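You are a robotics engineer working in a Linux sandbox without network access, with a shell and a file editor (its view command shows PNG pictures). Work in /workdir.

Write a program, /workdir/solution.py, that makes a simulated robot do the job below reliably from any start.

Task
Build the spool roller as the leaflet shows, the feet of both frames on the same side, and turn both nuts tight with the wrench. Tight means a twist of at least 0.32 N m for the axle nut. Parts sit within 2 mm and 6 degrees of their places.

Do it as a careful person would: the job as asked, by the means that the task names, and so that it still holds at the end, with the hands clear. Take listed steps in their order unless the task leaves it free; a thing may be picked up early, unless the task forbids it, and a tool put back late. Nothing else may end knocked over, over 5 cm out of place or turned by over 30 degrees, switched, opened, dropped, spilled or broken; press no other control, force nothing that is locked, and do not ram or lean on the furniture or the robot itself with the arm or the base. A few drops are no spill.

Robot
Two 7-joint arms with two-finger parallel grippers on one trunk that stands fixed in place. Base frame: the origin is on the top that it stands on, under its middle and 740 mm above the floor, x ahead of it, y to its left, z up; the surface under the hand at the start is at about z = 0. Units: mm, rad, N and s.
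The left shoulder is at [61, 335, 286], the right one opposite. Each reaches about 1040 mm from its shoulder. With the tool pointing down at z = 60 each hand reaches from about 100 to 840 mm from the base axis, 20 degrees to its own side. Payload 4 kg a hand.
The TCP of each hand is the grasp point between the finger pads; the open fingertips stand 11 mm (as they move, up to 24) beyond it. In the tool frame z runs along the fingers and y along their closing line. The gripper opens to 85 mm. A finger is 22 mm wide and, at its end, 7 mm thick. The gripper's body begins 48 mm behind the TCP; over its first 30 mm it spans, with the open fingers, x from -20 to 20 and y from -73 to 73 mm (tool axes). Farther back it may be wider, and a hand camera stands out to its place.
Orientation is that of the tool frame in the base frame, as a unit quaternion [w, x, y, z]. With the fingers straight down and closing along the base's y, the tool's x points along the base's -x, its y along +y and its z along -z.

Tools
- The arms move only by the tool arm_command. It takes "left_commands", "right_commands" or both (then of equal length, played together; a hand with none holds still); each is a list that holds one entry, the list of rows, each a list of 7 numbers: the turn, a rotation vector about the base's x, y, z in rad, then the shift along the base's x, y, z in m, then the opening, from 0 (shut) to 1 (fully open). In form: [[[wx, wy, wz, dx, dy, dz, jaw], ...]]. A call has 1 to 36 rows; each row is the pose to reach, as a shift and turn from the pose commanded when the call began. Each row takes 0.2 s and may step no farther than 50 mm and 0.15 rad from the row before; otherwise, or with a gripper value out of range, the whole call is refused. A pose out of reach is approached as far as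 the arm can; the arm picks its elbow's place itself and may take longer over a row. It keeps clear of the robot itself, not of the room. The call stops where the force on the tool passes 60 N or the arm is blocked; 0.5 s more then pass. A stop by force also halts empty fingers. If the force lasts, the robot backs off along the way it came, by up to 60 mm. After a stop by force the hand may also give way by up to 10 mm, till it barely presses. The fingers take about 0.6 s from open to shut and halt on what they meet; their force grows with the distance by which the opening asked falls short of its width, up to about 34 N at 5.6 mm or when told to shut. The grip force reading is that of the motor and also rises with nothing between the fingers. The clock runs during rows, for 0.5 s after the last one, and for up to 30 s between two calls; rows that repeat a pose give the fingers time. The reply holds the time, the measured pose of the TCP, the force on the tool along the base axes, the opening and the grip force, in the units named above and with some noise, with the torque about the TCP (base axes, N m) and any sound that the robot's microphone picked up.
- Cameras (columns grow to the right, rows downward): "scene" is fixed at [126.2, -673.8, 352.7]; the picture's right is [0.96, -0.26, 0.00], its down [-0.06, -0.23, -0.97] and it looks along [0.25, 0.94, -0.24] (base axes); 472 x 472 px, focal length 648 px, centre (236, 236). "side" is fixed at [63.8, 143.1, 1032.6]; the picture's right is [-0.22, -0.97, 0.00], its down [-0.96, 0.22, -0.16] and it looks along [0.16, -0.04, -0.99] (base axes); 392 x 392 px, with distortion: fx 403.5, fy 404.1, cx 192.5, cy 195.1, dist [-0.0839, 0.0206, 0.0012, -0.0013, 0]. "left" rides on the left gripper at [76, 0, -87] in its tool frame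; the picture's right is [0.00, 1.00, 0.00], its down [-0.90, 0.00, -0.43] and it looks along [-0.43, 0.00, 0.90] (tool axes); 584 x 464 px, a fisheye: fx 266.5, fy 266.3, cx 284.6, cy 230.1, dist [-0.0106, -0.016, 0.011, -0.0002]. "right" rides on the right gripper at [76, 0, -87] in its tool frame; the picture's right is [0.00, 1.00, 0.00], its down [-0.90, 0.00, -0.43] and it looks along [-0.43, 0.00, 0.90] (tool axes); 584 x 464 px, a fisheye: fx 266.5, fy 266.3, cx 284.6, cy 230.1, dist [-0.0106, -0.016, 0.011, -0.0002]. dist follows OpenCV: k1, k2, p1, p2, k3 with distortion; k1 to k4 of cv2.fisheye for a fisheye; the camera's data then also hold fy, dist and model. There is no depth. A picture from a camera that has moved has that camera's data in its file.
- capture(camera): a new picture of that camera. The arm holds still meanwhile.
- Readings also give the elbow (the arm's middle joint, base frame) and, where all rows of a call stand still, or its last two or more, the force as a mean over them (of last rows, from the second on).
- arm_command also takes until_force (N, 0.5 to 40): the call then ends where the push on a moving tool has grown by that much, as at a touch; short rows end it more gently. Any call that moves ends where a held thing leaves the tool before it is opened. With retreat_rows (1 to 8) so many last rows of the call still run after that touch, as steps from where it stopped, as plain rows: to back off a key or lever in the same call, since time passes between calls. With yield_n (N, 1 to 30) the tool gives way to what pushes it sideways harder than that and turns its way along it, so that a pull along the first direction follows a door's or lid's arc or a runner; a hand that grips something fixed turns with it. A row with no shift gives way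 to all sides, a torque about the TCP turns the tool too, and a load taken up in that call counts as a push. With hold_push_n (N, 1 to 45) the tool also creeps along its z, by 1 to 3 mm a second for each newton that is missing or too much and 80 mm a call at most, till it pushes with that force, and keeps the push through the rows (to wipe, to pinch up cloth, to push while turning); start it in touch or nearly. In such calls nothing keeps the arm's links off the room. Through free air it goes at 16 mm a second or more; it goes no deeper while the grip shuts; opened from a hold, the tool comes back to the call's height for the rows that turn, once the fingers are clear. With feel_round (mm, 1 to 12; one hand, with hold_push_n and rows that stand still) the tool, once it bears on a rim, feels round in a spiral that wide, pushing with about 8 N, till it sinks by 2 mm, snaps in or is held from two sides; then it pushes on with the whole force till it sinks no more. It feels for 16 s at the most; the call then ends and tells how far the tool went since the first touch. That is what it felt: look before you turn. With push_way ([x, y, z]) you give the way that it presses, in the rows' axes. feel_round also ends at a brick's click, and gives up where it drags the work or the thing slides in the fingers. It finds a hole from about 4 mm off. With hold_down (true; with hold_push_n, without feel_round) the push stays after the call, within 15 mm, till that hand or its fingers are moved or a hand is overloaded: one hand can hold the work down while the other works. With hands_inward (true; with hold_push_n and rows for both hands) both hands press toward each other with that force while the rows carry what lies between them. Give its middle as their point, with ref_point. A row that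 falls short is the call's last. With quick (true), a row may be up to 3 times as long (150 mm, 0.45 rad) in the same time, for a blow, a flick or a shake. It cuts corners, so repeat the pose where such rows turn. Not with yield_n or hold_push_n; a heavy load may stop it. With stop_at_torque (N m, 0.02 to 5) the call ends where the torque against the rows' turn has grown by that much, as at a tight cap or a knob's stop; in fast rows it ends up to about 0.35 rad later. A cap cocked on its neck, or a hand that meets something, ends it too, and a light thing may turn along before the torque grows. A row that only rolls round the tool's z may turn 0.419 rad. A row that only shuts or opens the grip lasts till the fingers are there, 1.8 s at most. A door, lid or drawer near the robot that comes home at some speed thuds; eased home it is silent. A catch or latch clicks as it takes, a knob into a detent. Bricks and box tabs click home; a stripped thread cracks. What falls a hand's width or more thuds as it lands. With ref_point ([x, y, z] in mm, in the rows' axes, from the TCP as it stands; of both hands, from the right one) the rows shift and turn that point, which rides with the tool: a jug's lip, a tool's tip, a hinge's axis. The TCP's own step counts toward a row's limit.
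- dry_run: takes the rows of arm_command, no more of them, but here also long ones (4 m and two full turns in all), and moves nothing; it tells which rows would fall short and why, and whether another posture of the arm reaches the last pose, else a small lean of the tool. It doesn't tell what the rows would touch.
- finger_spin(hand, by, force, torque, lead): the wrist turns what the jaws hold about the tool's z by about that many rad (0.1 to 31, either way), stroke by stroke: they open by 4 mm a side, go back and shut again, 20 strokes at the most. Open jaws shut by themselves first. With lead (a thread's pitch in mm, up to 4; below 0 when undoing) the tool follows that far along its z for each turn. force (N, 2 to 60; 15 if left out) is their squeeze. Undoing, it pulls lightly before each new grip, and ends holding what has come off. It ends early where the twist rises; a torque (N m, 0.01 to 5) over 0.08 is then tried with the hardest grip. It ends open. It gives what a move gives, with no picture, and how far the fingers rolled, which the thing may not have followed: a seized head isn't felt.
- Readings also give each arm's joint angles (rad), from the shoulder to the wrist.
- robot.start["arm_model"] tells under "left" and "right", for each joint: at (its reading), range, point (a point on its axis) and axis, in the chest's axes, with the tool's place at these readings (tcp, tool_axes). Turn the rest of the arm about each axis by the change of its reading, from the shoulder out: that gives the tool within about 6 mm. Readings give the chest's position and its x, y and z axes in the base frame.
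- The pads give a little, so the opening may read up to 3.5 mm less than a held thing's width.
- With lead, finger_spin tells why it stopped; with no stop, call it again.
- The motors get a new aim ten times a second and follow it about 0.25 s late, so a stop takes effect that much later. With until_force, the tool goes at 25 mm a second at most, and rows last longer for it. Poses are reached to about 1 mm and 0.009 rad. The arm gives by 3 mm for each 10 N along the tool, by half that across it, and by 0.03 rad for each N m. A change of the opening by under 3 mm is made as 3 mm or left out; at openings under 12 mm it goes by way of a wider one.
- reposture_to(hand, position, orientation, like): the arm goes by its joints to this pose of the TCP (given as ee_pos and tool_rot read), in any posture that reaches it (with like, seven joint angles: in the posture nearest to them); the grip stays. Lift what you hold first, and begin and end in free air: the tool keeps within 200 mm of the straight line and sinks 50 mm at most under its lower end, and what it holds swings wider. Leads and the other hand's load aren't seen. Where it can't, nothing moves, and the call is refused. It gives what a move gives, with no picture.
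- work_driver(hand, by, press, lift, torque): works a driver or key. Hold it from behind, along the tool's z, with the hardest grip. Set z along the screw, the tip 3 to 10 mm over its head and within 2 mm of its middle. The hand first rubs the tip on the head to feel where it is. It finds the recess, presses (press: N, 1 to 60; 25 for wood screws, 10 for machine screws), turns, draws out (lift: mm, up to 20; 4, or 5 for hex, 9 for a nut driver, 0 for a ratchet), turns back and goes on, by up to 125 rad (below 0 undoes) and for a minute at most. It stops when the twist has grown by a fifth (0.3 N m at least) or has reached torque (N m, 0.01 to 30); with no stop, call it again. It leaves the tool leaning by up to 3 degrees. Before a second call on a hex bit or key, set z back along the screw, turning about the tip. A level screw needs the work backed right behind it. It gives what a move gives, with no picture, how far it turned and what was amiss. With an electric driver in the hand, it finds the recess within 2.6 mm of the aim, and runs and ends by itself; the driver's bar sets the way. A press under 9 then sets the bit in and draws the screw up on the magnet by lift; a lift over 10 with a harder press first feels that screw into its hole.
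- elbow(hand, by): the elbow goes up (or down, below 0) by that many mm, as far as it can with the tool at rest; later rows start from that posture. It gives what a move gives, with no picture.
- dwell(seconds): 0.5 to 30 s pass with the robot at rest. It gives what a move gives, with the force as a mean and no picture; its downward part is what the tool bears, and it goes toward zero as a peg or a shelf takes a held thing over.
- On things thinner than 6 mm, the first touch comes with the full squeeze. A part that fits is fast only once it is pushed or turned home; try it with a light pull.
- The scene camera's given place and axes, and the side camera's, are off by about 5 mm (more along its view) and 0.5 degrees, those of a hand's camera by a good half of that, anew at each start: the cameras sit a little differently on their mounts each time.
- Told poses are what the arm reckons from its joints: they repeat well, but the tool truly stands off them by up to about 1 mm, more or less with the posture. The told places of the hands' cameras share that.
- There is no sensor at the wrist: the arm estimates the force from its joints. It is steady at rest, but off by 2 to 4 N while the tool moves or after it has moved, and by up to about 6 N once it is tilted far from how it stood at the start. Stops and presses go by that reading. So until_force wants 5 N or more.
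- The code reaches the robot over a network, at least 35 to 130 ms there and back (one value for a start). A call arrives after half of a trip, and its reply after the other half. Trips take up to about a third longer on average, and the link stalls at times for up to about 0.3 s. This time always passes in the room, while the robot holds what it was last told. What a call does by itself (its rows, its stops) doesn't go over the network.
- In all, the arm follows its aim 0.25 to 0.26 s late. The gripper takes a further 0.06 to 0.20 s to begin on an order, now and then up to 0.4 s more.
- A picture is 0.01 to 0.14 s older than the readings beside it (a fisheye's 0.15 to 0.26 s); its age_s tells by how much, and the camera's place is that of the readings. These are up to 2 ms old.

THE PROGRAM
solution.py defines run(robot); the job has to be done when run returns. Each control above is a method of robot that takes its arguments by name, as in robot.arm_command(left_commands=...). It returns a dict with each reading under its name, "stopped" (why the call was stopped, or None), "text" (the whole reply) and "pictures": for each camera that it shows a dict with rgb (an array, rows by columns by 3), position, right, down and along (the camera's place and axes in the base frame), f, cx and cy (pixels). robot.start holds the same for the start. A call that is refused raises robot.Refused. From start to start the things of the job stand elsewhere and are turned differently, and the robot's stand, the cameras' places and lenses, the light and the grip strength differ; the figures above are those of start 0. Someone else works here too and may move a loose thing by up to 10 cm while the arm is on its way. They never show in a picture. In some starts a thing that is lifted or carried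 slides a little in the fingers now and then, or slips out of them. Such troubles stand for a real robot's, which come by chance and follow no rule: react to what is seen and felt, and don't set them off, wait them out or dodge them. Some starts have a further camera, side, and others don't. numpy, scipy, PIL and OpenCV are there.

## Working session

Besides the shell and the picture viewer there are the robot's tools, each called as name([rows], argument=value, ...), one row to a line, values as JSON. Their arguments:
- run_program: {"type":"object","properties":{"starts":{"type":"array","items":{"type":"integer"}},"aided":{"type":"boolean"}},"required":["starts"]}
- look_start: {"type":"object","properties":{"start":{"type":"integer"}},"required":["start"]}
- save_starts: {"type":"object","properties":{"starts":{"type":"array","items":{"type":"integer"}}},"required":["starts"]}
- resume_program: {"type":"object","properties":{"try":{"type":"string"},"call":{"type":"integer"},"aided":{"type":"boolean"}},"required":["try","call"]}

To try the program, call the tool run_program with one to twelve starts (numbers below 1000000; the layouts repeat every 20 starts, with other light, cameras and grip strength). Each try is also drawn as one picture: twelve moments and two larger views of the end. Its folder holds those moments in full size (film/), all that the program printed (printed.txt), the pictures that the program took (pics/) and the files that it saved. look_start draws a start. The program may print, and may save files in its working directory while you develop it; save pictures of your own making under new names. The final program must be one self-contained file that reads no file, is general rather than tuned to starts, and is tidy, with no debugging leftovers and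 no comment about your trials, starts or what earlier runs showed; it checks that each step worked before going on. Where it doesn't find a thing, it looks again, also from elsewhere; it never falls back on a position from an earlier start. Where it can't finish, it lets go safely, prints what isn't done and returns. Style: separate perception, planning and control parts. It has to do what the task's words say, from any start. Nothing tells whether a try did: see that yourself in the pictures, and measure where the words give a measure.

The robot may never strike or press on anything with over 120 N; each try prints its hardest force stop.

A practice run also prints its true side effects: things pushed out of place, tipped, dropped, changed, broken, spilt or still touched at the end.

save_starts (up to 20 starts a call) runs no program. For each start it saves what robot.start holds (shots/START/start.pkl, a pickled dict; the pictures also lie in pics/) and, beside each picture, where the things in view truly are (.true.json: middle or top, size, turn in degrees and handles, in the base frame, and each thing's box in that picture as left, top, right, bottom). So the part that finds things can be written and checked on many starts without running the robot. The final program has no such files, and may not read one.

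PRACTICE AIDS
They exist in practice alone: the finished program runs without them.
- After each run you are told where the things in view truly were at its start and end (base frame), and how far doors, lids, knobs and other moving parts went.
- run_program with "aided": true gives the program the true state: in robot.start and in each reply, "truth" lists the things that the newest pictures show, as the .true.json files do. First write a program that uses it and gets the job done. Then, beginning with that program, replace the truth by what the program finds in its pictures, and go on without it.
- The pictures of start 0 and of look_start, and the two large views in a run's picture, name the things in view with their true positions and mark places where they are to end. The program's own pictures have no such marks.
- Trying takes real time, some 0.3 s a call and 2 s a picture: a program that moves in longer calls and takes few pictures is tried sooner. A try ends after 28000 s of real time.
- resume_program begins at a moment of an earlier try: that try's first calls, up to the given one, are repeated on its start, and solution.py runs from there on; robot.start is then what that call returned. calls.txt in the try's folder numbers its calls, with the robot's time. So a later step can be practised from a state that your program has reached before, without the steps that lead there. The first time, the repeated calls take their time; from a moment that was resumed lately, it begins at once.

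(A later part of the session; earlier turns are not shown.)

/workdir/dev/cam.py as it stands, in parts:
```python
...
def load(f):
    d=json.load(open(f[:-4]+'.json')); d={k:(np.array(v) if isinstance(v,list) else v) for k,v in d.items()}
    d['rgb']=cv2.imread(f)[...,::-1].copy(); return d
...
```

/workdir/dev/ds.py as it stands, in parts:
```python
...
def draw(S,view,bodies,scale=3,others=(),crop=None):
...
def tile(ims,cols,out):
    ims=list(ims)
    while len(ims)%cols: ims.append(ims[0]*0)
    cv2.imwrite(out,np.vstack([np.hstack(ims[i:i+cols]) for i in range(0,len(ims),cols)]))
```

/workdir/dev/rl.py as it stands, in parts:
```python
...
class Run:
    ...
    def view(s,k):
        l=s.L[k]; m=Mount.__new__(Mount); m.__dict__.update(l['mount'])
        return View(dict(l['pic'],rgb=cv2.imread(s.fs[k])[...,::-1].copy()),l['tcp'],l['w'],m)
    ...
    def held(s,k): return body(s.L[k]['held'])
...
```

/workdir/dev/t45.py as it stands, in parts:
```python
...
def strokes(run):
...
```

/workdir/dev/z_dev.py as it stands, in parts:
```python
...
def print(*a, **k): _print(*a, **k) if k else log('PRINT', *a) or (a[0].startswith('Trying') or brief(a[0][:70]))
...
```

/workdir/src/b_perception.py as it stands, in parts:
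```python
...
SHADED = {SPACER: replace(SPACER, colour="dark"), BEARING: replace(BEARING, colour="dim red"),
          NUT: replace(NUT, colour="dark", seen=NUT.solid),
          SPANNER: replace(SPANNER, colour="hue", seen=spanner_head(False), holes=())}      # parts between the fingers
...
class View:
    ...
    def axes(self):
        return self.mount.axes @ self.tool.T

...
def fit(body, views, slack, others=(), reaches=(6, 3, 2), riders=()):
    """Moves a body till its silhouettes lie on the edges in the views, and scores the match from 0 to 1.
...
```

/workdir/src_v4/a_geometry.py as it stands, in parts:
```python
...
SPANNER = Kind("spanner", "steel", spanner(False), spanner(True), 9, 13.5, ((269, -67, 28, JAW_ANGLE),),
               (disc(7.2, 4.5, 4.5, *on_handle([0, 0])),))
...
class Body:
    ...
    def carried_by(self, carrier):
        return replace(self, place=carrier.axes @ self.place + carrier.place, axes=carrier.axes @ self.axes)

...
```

```bash
cd /workdir && python3 - <<'E'
import pickle,numpy as np
np.set_printoptions(precision=2,suppress=True,linewidth=200)
for s in [*range(164,176),*range(152,160)]:
    st=pickle.load(open(f'shots/{s}/start.pkl','rb'))
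    print(s,'R',np.array(st['right_joint angles']),np.array(st['right_ee_pos']).round(),np.array(st['right_elbow']).round(),'L',np.array(st['left_joint angles']),np.array(st['left_ee_pos']).round(),np.array(st['left_elbow']).round())
st=pickle.load(open(f'shots/166/start.pkl','rb'))
for h in ('right','left'):
    m=st['arm_model'][h]
    for k in m: print(h,k,np.array(m[k]).round(2).tolist())
E
```

```text
164 R [-0.52  0.38 -1.25  1.5   0.36  1.52  2.41] [ 414. -198.  357.] [ 184. -413.  679.] L [-0.11  0.23 -0.59  1.58  0.13  1.37  2.64] [417. 193. 324.] [150. 346. 697.]
165 R [-0.12  0.33 -0.78  1.44  0.23  1.47  2.48] [ 432. -156.  347.] [ 189. -352.  686.] L [ 2.34 -0.87  1.41  1.71  0.86  1.61  2.16] [460. 289. 267.] [289. 552. 561.]
166 R [ 2.11 -0.74  1.36  1.72  0.72  1.59  2.35] [ 428. -335.  304.] [ 212. -563.  602.] L [ 0.52  0.73 -0.22  0.87  0.15  1.55  2.45] [543. -11. 286.] [305. 195. 600.]
167 R [ 0.84  0.38  0.01  1.29 -0.01  1.47  2.32] [376.  16. 337.] [ 168. -218.  677.] L [-0.13  0.31  0.56  1.36 -0.17  1.51 -2.46] [439. 546. 356.] [191. 353. 685.]
168 R [ 0.8   0.38 -0.01  1.49  0.    1.27  2.33] [376.   1. 273.] [ 174. -221.  676.] L [ 0.6   0.26  1.14  1.77 -0.25  1.27 -2.54] [411. 437. 288.] [159. 274. 691.]
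169 R [-0.89  0.65 -1.59  1.62  0.65  1.55  2.41] [ 440. -318.  311.] [ 209. -532.  623.] L [ 0.12  0.36 -0.53  1.47  0.18  1.36  2.48] [443. 125. 306.] [204. 319. 681.]
170 R [-0.47  0.55 -1.18  1.4   0.51  1.52  2.46] [ 490. -236.  324.] [ 248. -437.  647.] L [-0.06  0.25 -0.57  1.6   0.14  1.33  2.61] [422. 182. 310.] [162. 342. 694.]
171 R [-0.65  0.45 -1.48  1.5   0.45  1.59  2.33] [ 407. -215.  368.] [ 193. -446.  668.] L [-0.3   0.5  -0.88  1.46  0.38  1.37  2.55] [498. 218. 287.] [246. 395. 658.]
172 R [ 0.65  0.3  -0.12  1.57  0.04  1.27  2.37] [374. -44. 286.] [ 163. -259.  687.] L [ 0.03  0.47  0.74  1.39 -0.32  1.4  -2.43] [495. 528. 291.] [257. 331. 658.]
173 R [-0.43  0.32 -1.09  1.49  0.28  1.5   2.48] [ 418. -195.  358.] [ 172. -391.  687.] L [-0.16  0.33 -0.83  1.48  0.24  1.44  2.48] [430. 162. 337.] [189. 359. 685.]
174 R [-0.41  0.5  -1.    1.47  0.42  1.4   2.54] [ 490. -235.  295.] [ 239. -417.  657.] L [-0.5   0.34 -1.18  1.49  0.31  1.52  2.47] [414. 200. 363.] [172. 401. 685.]
175 R [-0.45  0.57 -1.11  1.52  0.52  1.37  2.45] [ 491. -233.  274.] [ 257. -435.  642.] L [ 0.2   0.12 -0.45  1.54  0.05  1.49  2.49] [353. 131. 369.] [108. 326. 704.]
152 R [ 0.6   0.28 -0.19  1.4   0.05  1.46  2.35] [374. -41. 346.] [ 159. -268.  690.] L [-0.01  0.6   0.72  1.29 -0.39  1.39 -2.43] [538. 536. 263.] [300. 339. 631.]
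153 R [-0.77  0.59 -1.46  1.51  0.58  1.55  2.46] [ 457. -295.  329.] [ 216. -496.  640.] L [-0.08  0.27 -0.64  1.48  0.16  1.45  2.58] [427. 173. 346.] [166. 345. 693.]
154 R [-0.26  0.28 -0.87  1.44  0.21  1.52  2.54] [ 422. -183.  368.] [ 166. -367.  691.] L [ 0.2   0.05 -0.36  1.64  0.02  1.45  2.58] [341. 158. 358.] [ 82. 331. 706.]
155 R [-0.62  0.62 -1.28  1.61  0.61  1.37  2.4 ] [ 474. -267.  263.] [ 248. -478.  632.] L [ 0.15  0.33 -0.46  1.48  0.15  1.37  2.52] [440. 132. 313.] [193. 316. 685.]
156 R [-0.69  0.56 -1.38  1.47  0.55  1.55  2.48] [ 466. -280.  334.] [ 223. -478.  645.] L [-0.2   0.36 -0.85  1.61  0.28  1.3   2.45] [428. 168. 290.] [199. 366. 682.]
157 R [ 0.48  0.22 -0.26  1.44  0.06  1.49  2.4 ] [368. -76. 362.] [ 142. -293.  697.] L [-0.26  0.25 -0.74  1.73  0.18  1.23  2.62] [410. 210. 279.] [156. 363. 694.]
158 R [ 0.46  0.42 -0.24  1.15  0.1   1.58  2.47] [456. -59. 366.] [ 214. -261.  671.] L [ 0.15  0.31  0.6   1.44 -0.17  1.45 -2.7 ] [476. 444. 338.] [191. 317. 686.]
159 R [ 0.78  0.37 -0.03  1.5   0.01  1.27  2.34] [376.  -5. 275.] [ 173. -226.  678.] L [ 1.9  -0.62  1.42  1.85  0.62  1.43  2.53] [399. 370. 282.] [147. 553. 632.]
right at [2.11, -0.74, 1.36, 1.72, 0.72, 1.59, 2.34]
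right range [[-3.05, 3.05], [-2.2, 2.2], [-3.05, 3.05], [0.03, 2.53], [-3.05, 3.05], [-2.04, 2.04], [-3.05, 3.05]]
right point [[60.0, -330.0, -128.3], [64.6, -327.2, 0.0], [142.7, -445.2, 155.9], [211.8, -563.2, 315.9], [354.0, -410.9, 325.0], [427.9, -335.1, 327.5], [427.9, -335.0, 160.0]]
right axis [[0.0, 0.0, 1.0], [-0.86, -0.51, 0.0], [-0.35, 0.58, -0.74], [-0.55, 0.52, 0.66], [-0.7, -0.71, -0.02], [-0.71, 0.7, -0.0], [-0.0, 0.0, 1.0]]Traceback (most recent call last):
  File "<stdin>", line 9, in <module>
numpy._core._exceptions._UFuncOutputCastingError: Cannot cast ufunc 'multiply' output from dtype('float64') to dtype('bool') with casting rule 'same_kind'
```

```bash
cd /workdir/dev && cat > t47.py <<'E'
from rl import *
ims=[]
for st in range(164,176):
    r=Run('013_start%d'%st); ks=[k for k,l in enumerate(r.L) if 'jaw' in l['why'] and l['held']]
    out=[]
    for k in ks:
        v=r.view(k); h=r.held(k); hand=v.hand[0]
        part=replace(h,kind=SHADED[SPANNER]).carried_by(hand)
        tr=[fit(replace(part,place=part.place+by*hand.axes[:,2]),[v],(2,2,2,0,0,0),(),(4,2)) for by in (0,-4,4,-8,8,12)]
        out.append(max(t.score for t in tr))
    print(st,' '.join('%.0f'%(100*s) for s in out))
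r=Run('013_start168'); ks=[k for k,l in enumerate(r.L) if 'jaw' in l['why'] and l['held']]
for k in [ks[i] for i in (0,1,4,9,10,11,12,13,16,19,22,25)]:
    v=r.view(k); h=r.held(k); b=replace(h,kind=SHADED[SPANNER]).carried_by(v.hand[0])
    ims.append(draw(S,v,[b],4,crop=(b.place,200)))
tile(ims,4,'o.png')
E
python3 t47.py
```

```text
164 72 65 68 69 68 69 68 62 60 60 65 32 62 66 66 64 58 59
165 
166 
167 70 67 66 70 66 63 68 63 61 60 64 67 68 69 64 66 66 63 63 63 64 45 69 67 71 67 72 65 62 62
168 54 59 58 58 58 48 50 52 51 51 49 52 26 32 34 30 35 31 33 35 34 35 19 18 19 24 26 29 20 23 19 17 12 15 17 24 23 24 24 28 29 28 28 26 28 27 16 13 15 15 26 26 26
169 65 54 55 59 65 59 61 63 56 60 61 61 61 70 72 65 69 61 61 62 59 59 57
170 66 59 63 59 62 58 62 59 64 67 69 66 30 62 66
171 54 50 48 52 46 50 51 52 52 52 34 55 51 51
172 63 54 51 57 59 55 58 59 57 57 60 60 18 51
173 74 59 62 64 63 67 62 63 65 66 65 48 76 72 72 71 69 69 67 66 35 74 70 69 69 65 67 67 64
174 63 58 55 59 60 61 61 59 57 62 61 30 61 70 73 68 69 62 61 59 64 68 67 70 59 56 55 53 57 56 36 69 61 63 63 59 55 55 33 64 66 63 57 58 55 39 63 61 61 56 55 55 35 62 64 65 62 58 57 51
175 69 56 56 58 53 59 60 62 63 63 62 23 62
```

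View /workdir/dev/o.png

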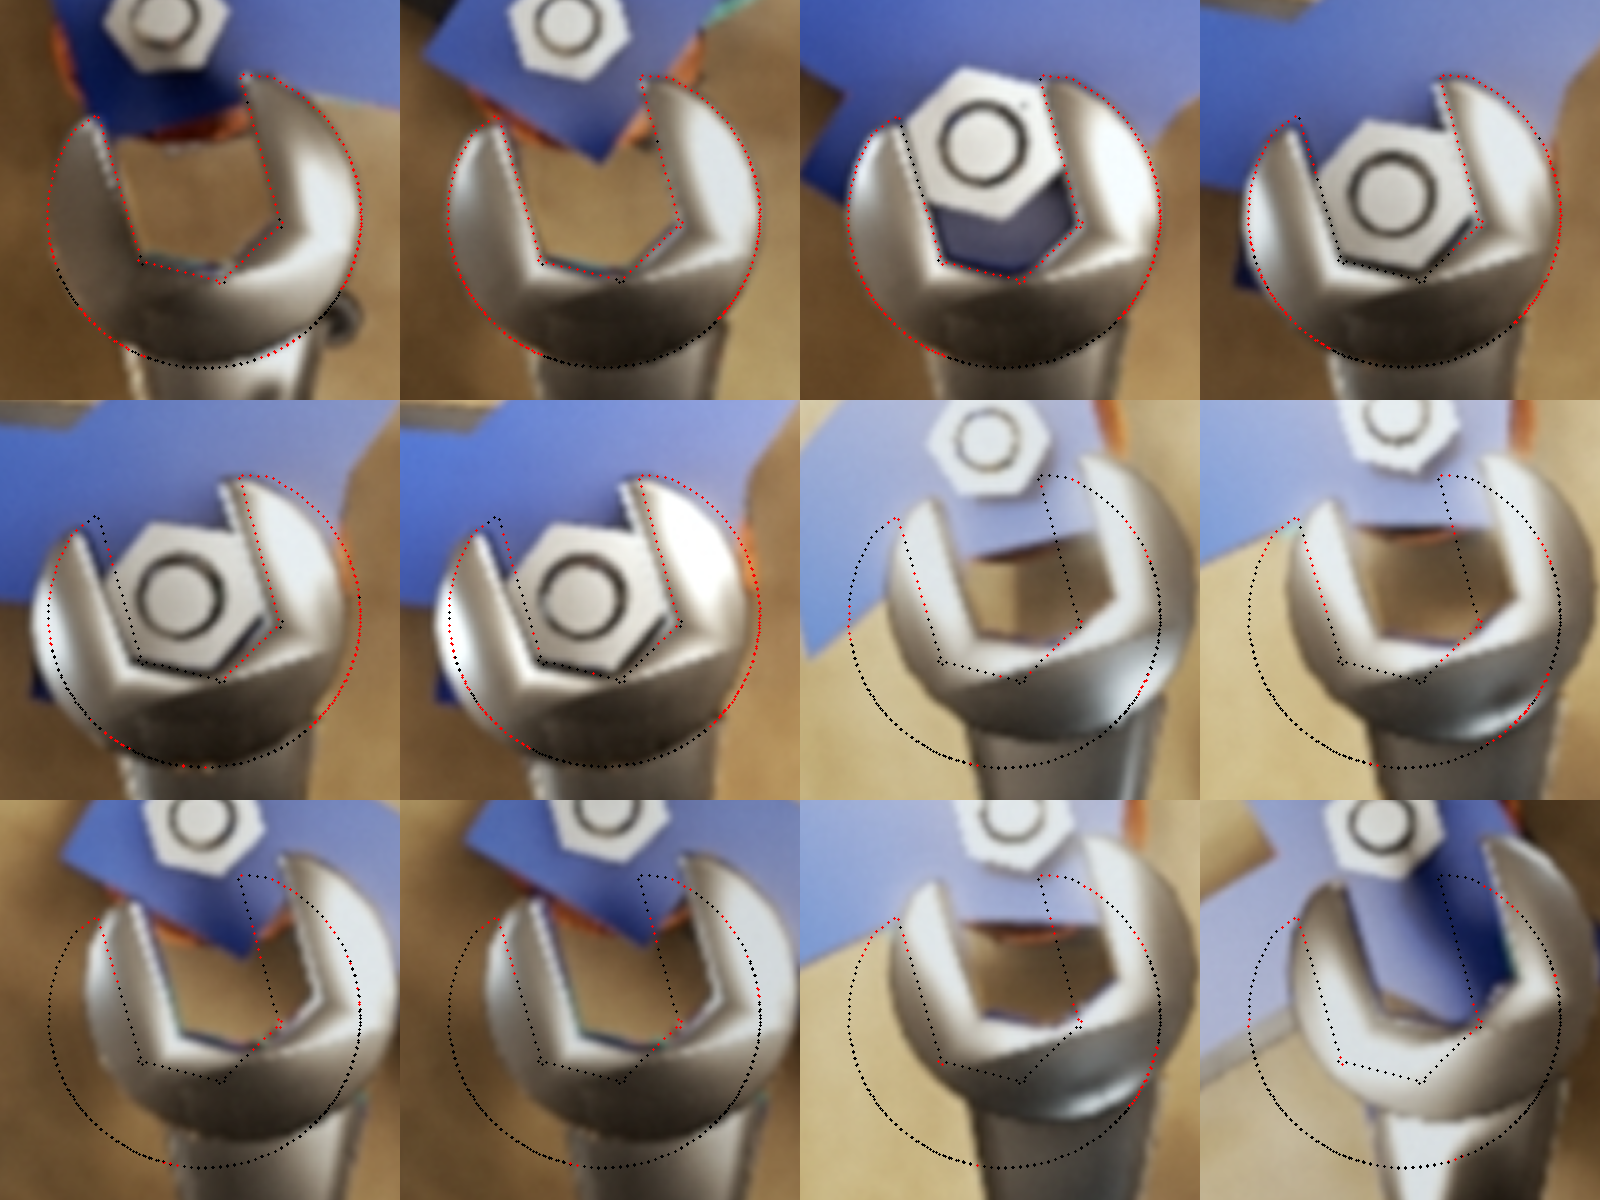

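```bash
cd /workdir/dev && cat > t48.py <<'E'
from t45 import *
S=[s for st in range(164,176) for s in strokes(f'013_start{st}')]
def parse(l):
    return {n+str(i if n=='nut' else ''):(np.array(c.split(),float),float(y)) for i,(n,c,y) in enumerate(re.findall(r'(\w+)\[([^\]]*)\] y(\S+)',l))}
w=lambda a:(a+180)%360-180
X=[];Y=[]
for s in S:
    if s.get('end') is None or '0.10' in s['end']: continue
    R=np.array(s['rows']); free=R[:3,1].mean(); a=0.025*180/np.pi*np.maximum(np.arange(len(R))-2,0); f0=parse(s['facts'][0][1])
    sig=R[:-1,1]-0.5*free+0.3*(R[:-1,4]-R[0,4])
    print(s['run'][-3:],'%.0f'%s['t'],'free %.2f'%free,'S',' '.join('%.0f'%(100*x) for x in sig[-12:]),'| max before %.0f'%(100*sig[:-12].max() if len(sig)>12 else 0))
    o=[]
    for n,l in s['facts'][1:]:
        f=parse(l); i=n-1
        nuts=[k for k in f if k.startswith('nut') and k in f0]; near=min(nuts,key=lambda k:np.linalg.norm(f[k][0]-f['spanner'][0]))
        sp=-w(f['spanner'][1]-f0['spanner'][1]); fr=-w(f['side'][1]-f0['side'][1]); nt=-w(f[near][1]-f0[near][1])
        o.append('%.0f:wind%.1f,nut%.0f,fr%.0f'%(a[i],a[i]-sp,nt-fr,fr)); X.append([R[i,1]-0.5*free,R[i,4]-R[0,4]]); Y.append(a[i]-sp)
    print('      ',' '.join(o[-4:]))
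X=np.array(X);Y=np.array(Y); c=np.linalg.lstsq(X,Y,rcond=None)[0]; print(c,(X@c-Y).std(),(X@c-Y)[X[:,0]>.7].round(1))
E
python3 t48.py
```

```text
164 964 free 0.17 S 38 58 51 66 49 57 59 62 75 89 111 131 | max before 34
       17:wind1.2,nut11,fr2 23:wind1.9,nut16,fr2 29:wind1.6,nut21,fr2 34:wind5.4,nut23,fr3
167 1141 free 0.13 S 34 30 42 48 42 41 45 52 56 70 83 96 | max before 38
       11:wind1.5,nut6,fr2 17:wind2.2,nut11,fr2 23:wind1.9,nut17,fr2 29:wind3.6,nut20,fr3
167 1204 free 0.14 S 35 36 19 35 51 54 68 66 67 64 92 124 | max before 35
       11:wind0.5,nut6,fr-0 17:wind1.2,nut11,fr-0 23:wind0.9,nut16,fr1 29:wind2.6,nut19,fr2
167 1259 free 0.11 S 5 6 6 -2 -14 20 47 73 112 | max before 0
       6:wind1.7,nut0,fr1 9:wind3.6,nut0,fr2
168 1088 free -0.01 S 18 22 16 20 45 51 60 47 55 63 95 97 | max before 18
       17:wind1.2,nut12,fr1 23:wind1.9,nut17,fr1 29:wind3.6,nut20,fr2 30:wind4.1,nut21,fr2
169 1063 free 0.09 S 50 34 48 64 55 62 66 72 66 70 87 110 | max before 38
       23:wind1.9,nut18,fr1 29:wind2.6,nut22,fr1 34:wind2.4,nut28,fr1 37:wind4.2,nut28,fr2
169 1126 free 0.10 S 43 51 47 43 46 45 33 51 60 61 68 74 | max before 39
       11:wind0.5,nut7,fr1 17:wind1.2,nut12,fr1 23:wind1.9,nut17,fr1 29:wind2.6,nut22,fr1
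170 1082 free 0.11 S 19 29 42 62 55 44 50 52 50 69 72 126 | max before 33
       23:wind1.9,nut17,fr1 29:wind1.6,nut22,fr1 34:wind2.4,nut28,fr1 37:wind4.2,nut28,fr2
171 1183 free 0.19 S 55 68 51 57 51 60 69 54 51 76 110 146 | max before 46
       11:wind1.5,nut4,fr2 17:wind2.2,nut9,fr2 23:wind1.9,nut15,fr2 29:wind4.6,nut16,fr3
172 1081 free -0.05 S 57 62 67 57 61 66 65 60 82 106 140 158 | max before 43
       23:wind0.9,nut18,fr1 29:wind1.6,nut23,fr1 34:wind1.4,nut28,fr1 40:wind5.1,nut28,fr3
173 1058 free 0.03 S 44 48 64 63 73 77 59 58 70 75 96 120 | max before 32
       11:wind1.5,nut6,fr1 17:wind2.2,nut11,fr1 23:wind2.9,nut17,fr1 26:wind4.8,nut16,fr2
173 1112 free 0.16 S 38 38 53 68 57 54 50 55 56 96 132 149 | max before 42
       11:wind0.5,nut7,fr1 17:wind1.2,nut11,fr2 23:wind1.9,nut16,fr2 27:wind5.2,nut17,fr3
173 1164 free 0.01 S 0 0 1 -16 -2 14 40 76 97 | max before 0
       6:wind1.7,nut0,fr1 9:wind2.6,nut1,fr1
174 966 free -0.05 S 55 59 52 40 52 60 69 57 54 103 112 125 | max before 52
       17:wind1.2,nut13,fr1 23:wind1.9,nut18,fr1 29:wind1.6,nut23,fr1 33:wind4.9,nut23,fr2
174 1020 free 0.11 S 6 5 6 11 9 23 54 69 121 | max before 0
       6:wind2.7,nut0,fr1 9:wind4.6,nut0,fr2
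174 1055 free -0.03 S 68 51 51 51 73 72 66 72 89 123 127 150 | max before 62
       17:wind0.2,nut10,fr1 23:wind0.9,nut16,fr1 29:wind1.6,nut21,fr1 34:wind4.4,nut21,fr3
174 1110 free 0.27 S 14 14 13 -19 -26 -7 26 55 63 101 128 | max before 0
       6:wind0.7,nut0,fr1 11:wind4.5,nut1,fr3
174 1142 free -0.05 S -3 -2 -2 -4 -6 23 67 90 117 131 | max before 0
       6:wind0.7,nut1,fr1 10:wind3.0,nut0,fr3
174 1172 free 0.01 S -0 1 1 3 11 22 45 73 120 125 126 | max before 0
       6:wind1.7,nut1,fr-0 11:wind5.5,nut1,fr2
174 1204 free -0.20 S -9 -10 -10 -4 17 27 42 81 95 | max before 0
       6:wind0.7,nut0,fr1 9:wind2.6,nut1,fr1
175 1080 free -0.06 S 22 48 76 56 55 70 74 96 136 155 160 164 | max before 46
       17:wind1.2,nut11,fr1 23:wind0.9,nut16,fr1 29:wind2.6,nut19,fr2 34:wind5.4,nut19,fr5
[2.56978721 1.59814809] 0.6035081326649182 [-1.  -0.5  1.2 -0.1 -0.6 -0.8 -0.2  0.   0.6 -0.9  0.3  0.5 -0.5 -0.7
  0.7 -0.2  1.3 -1.   0.1  0.4  0.5]
```

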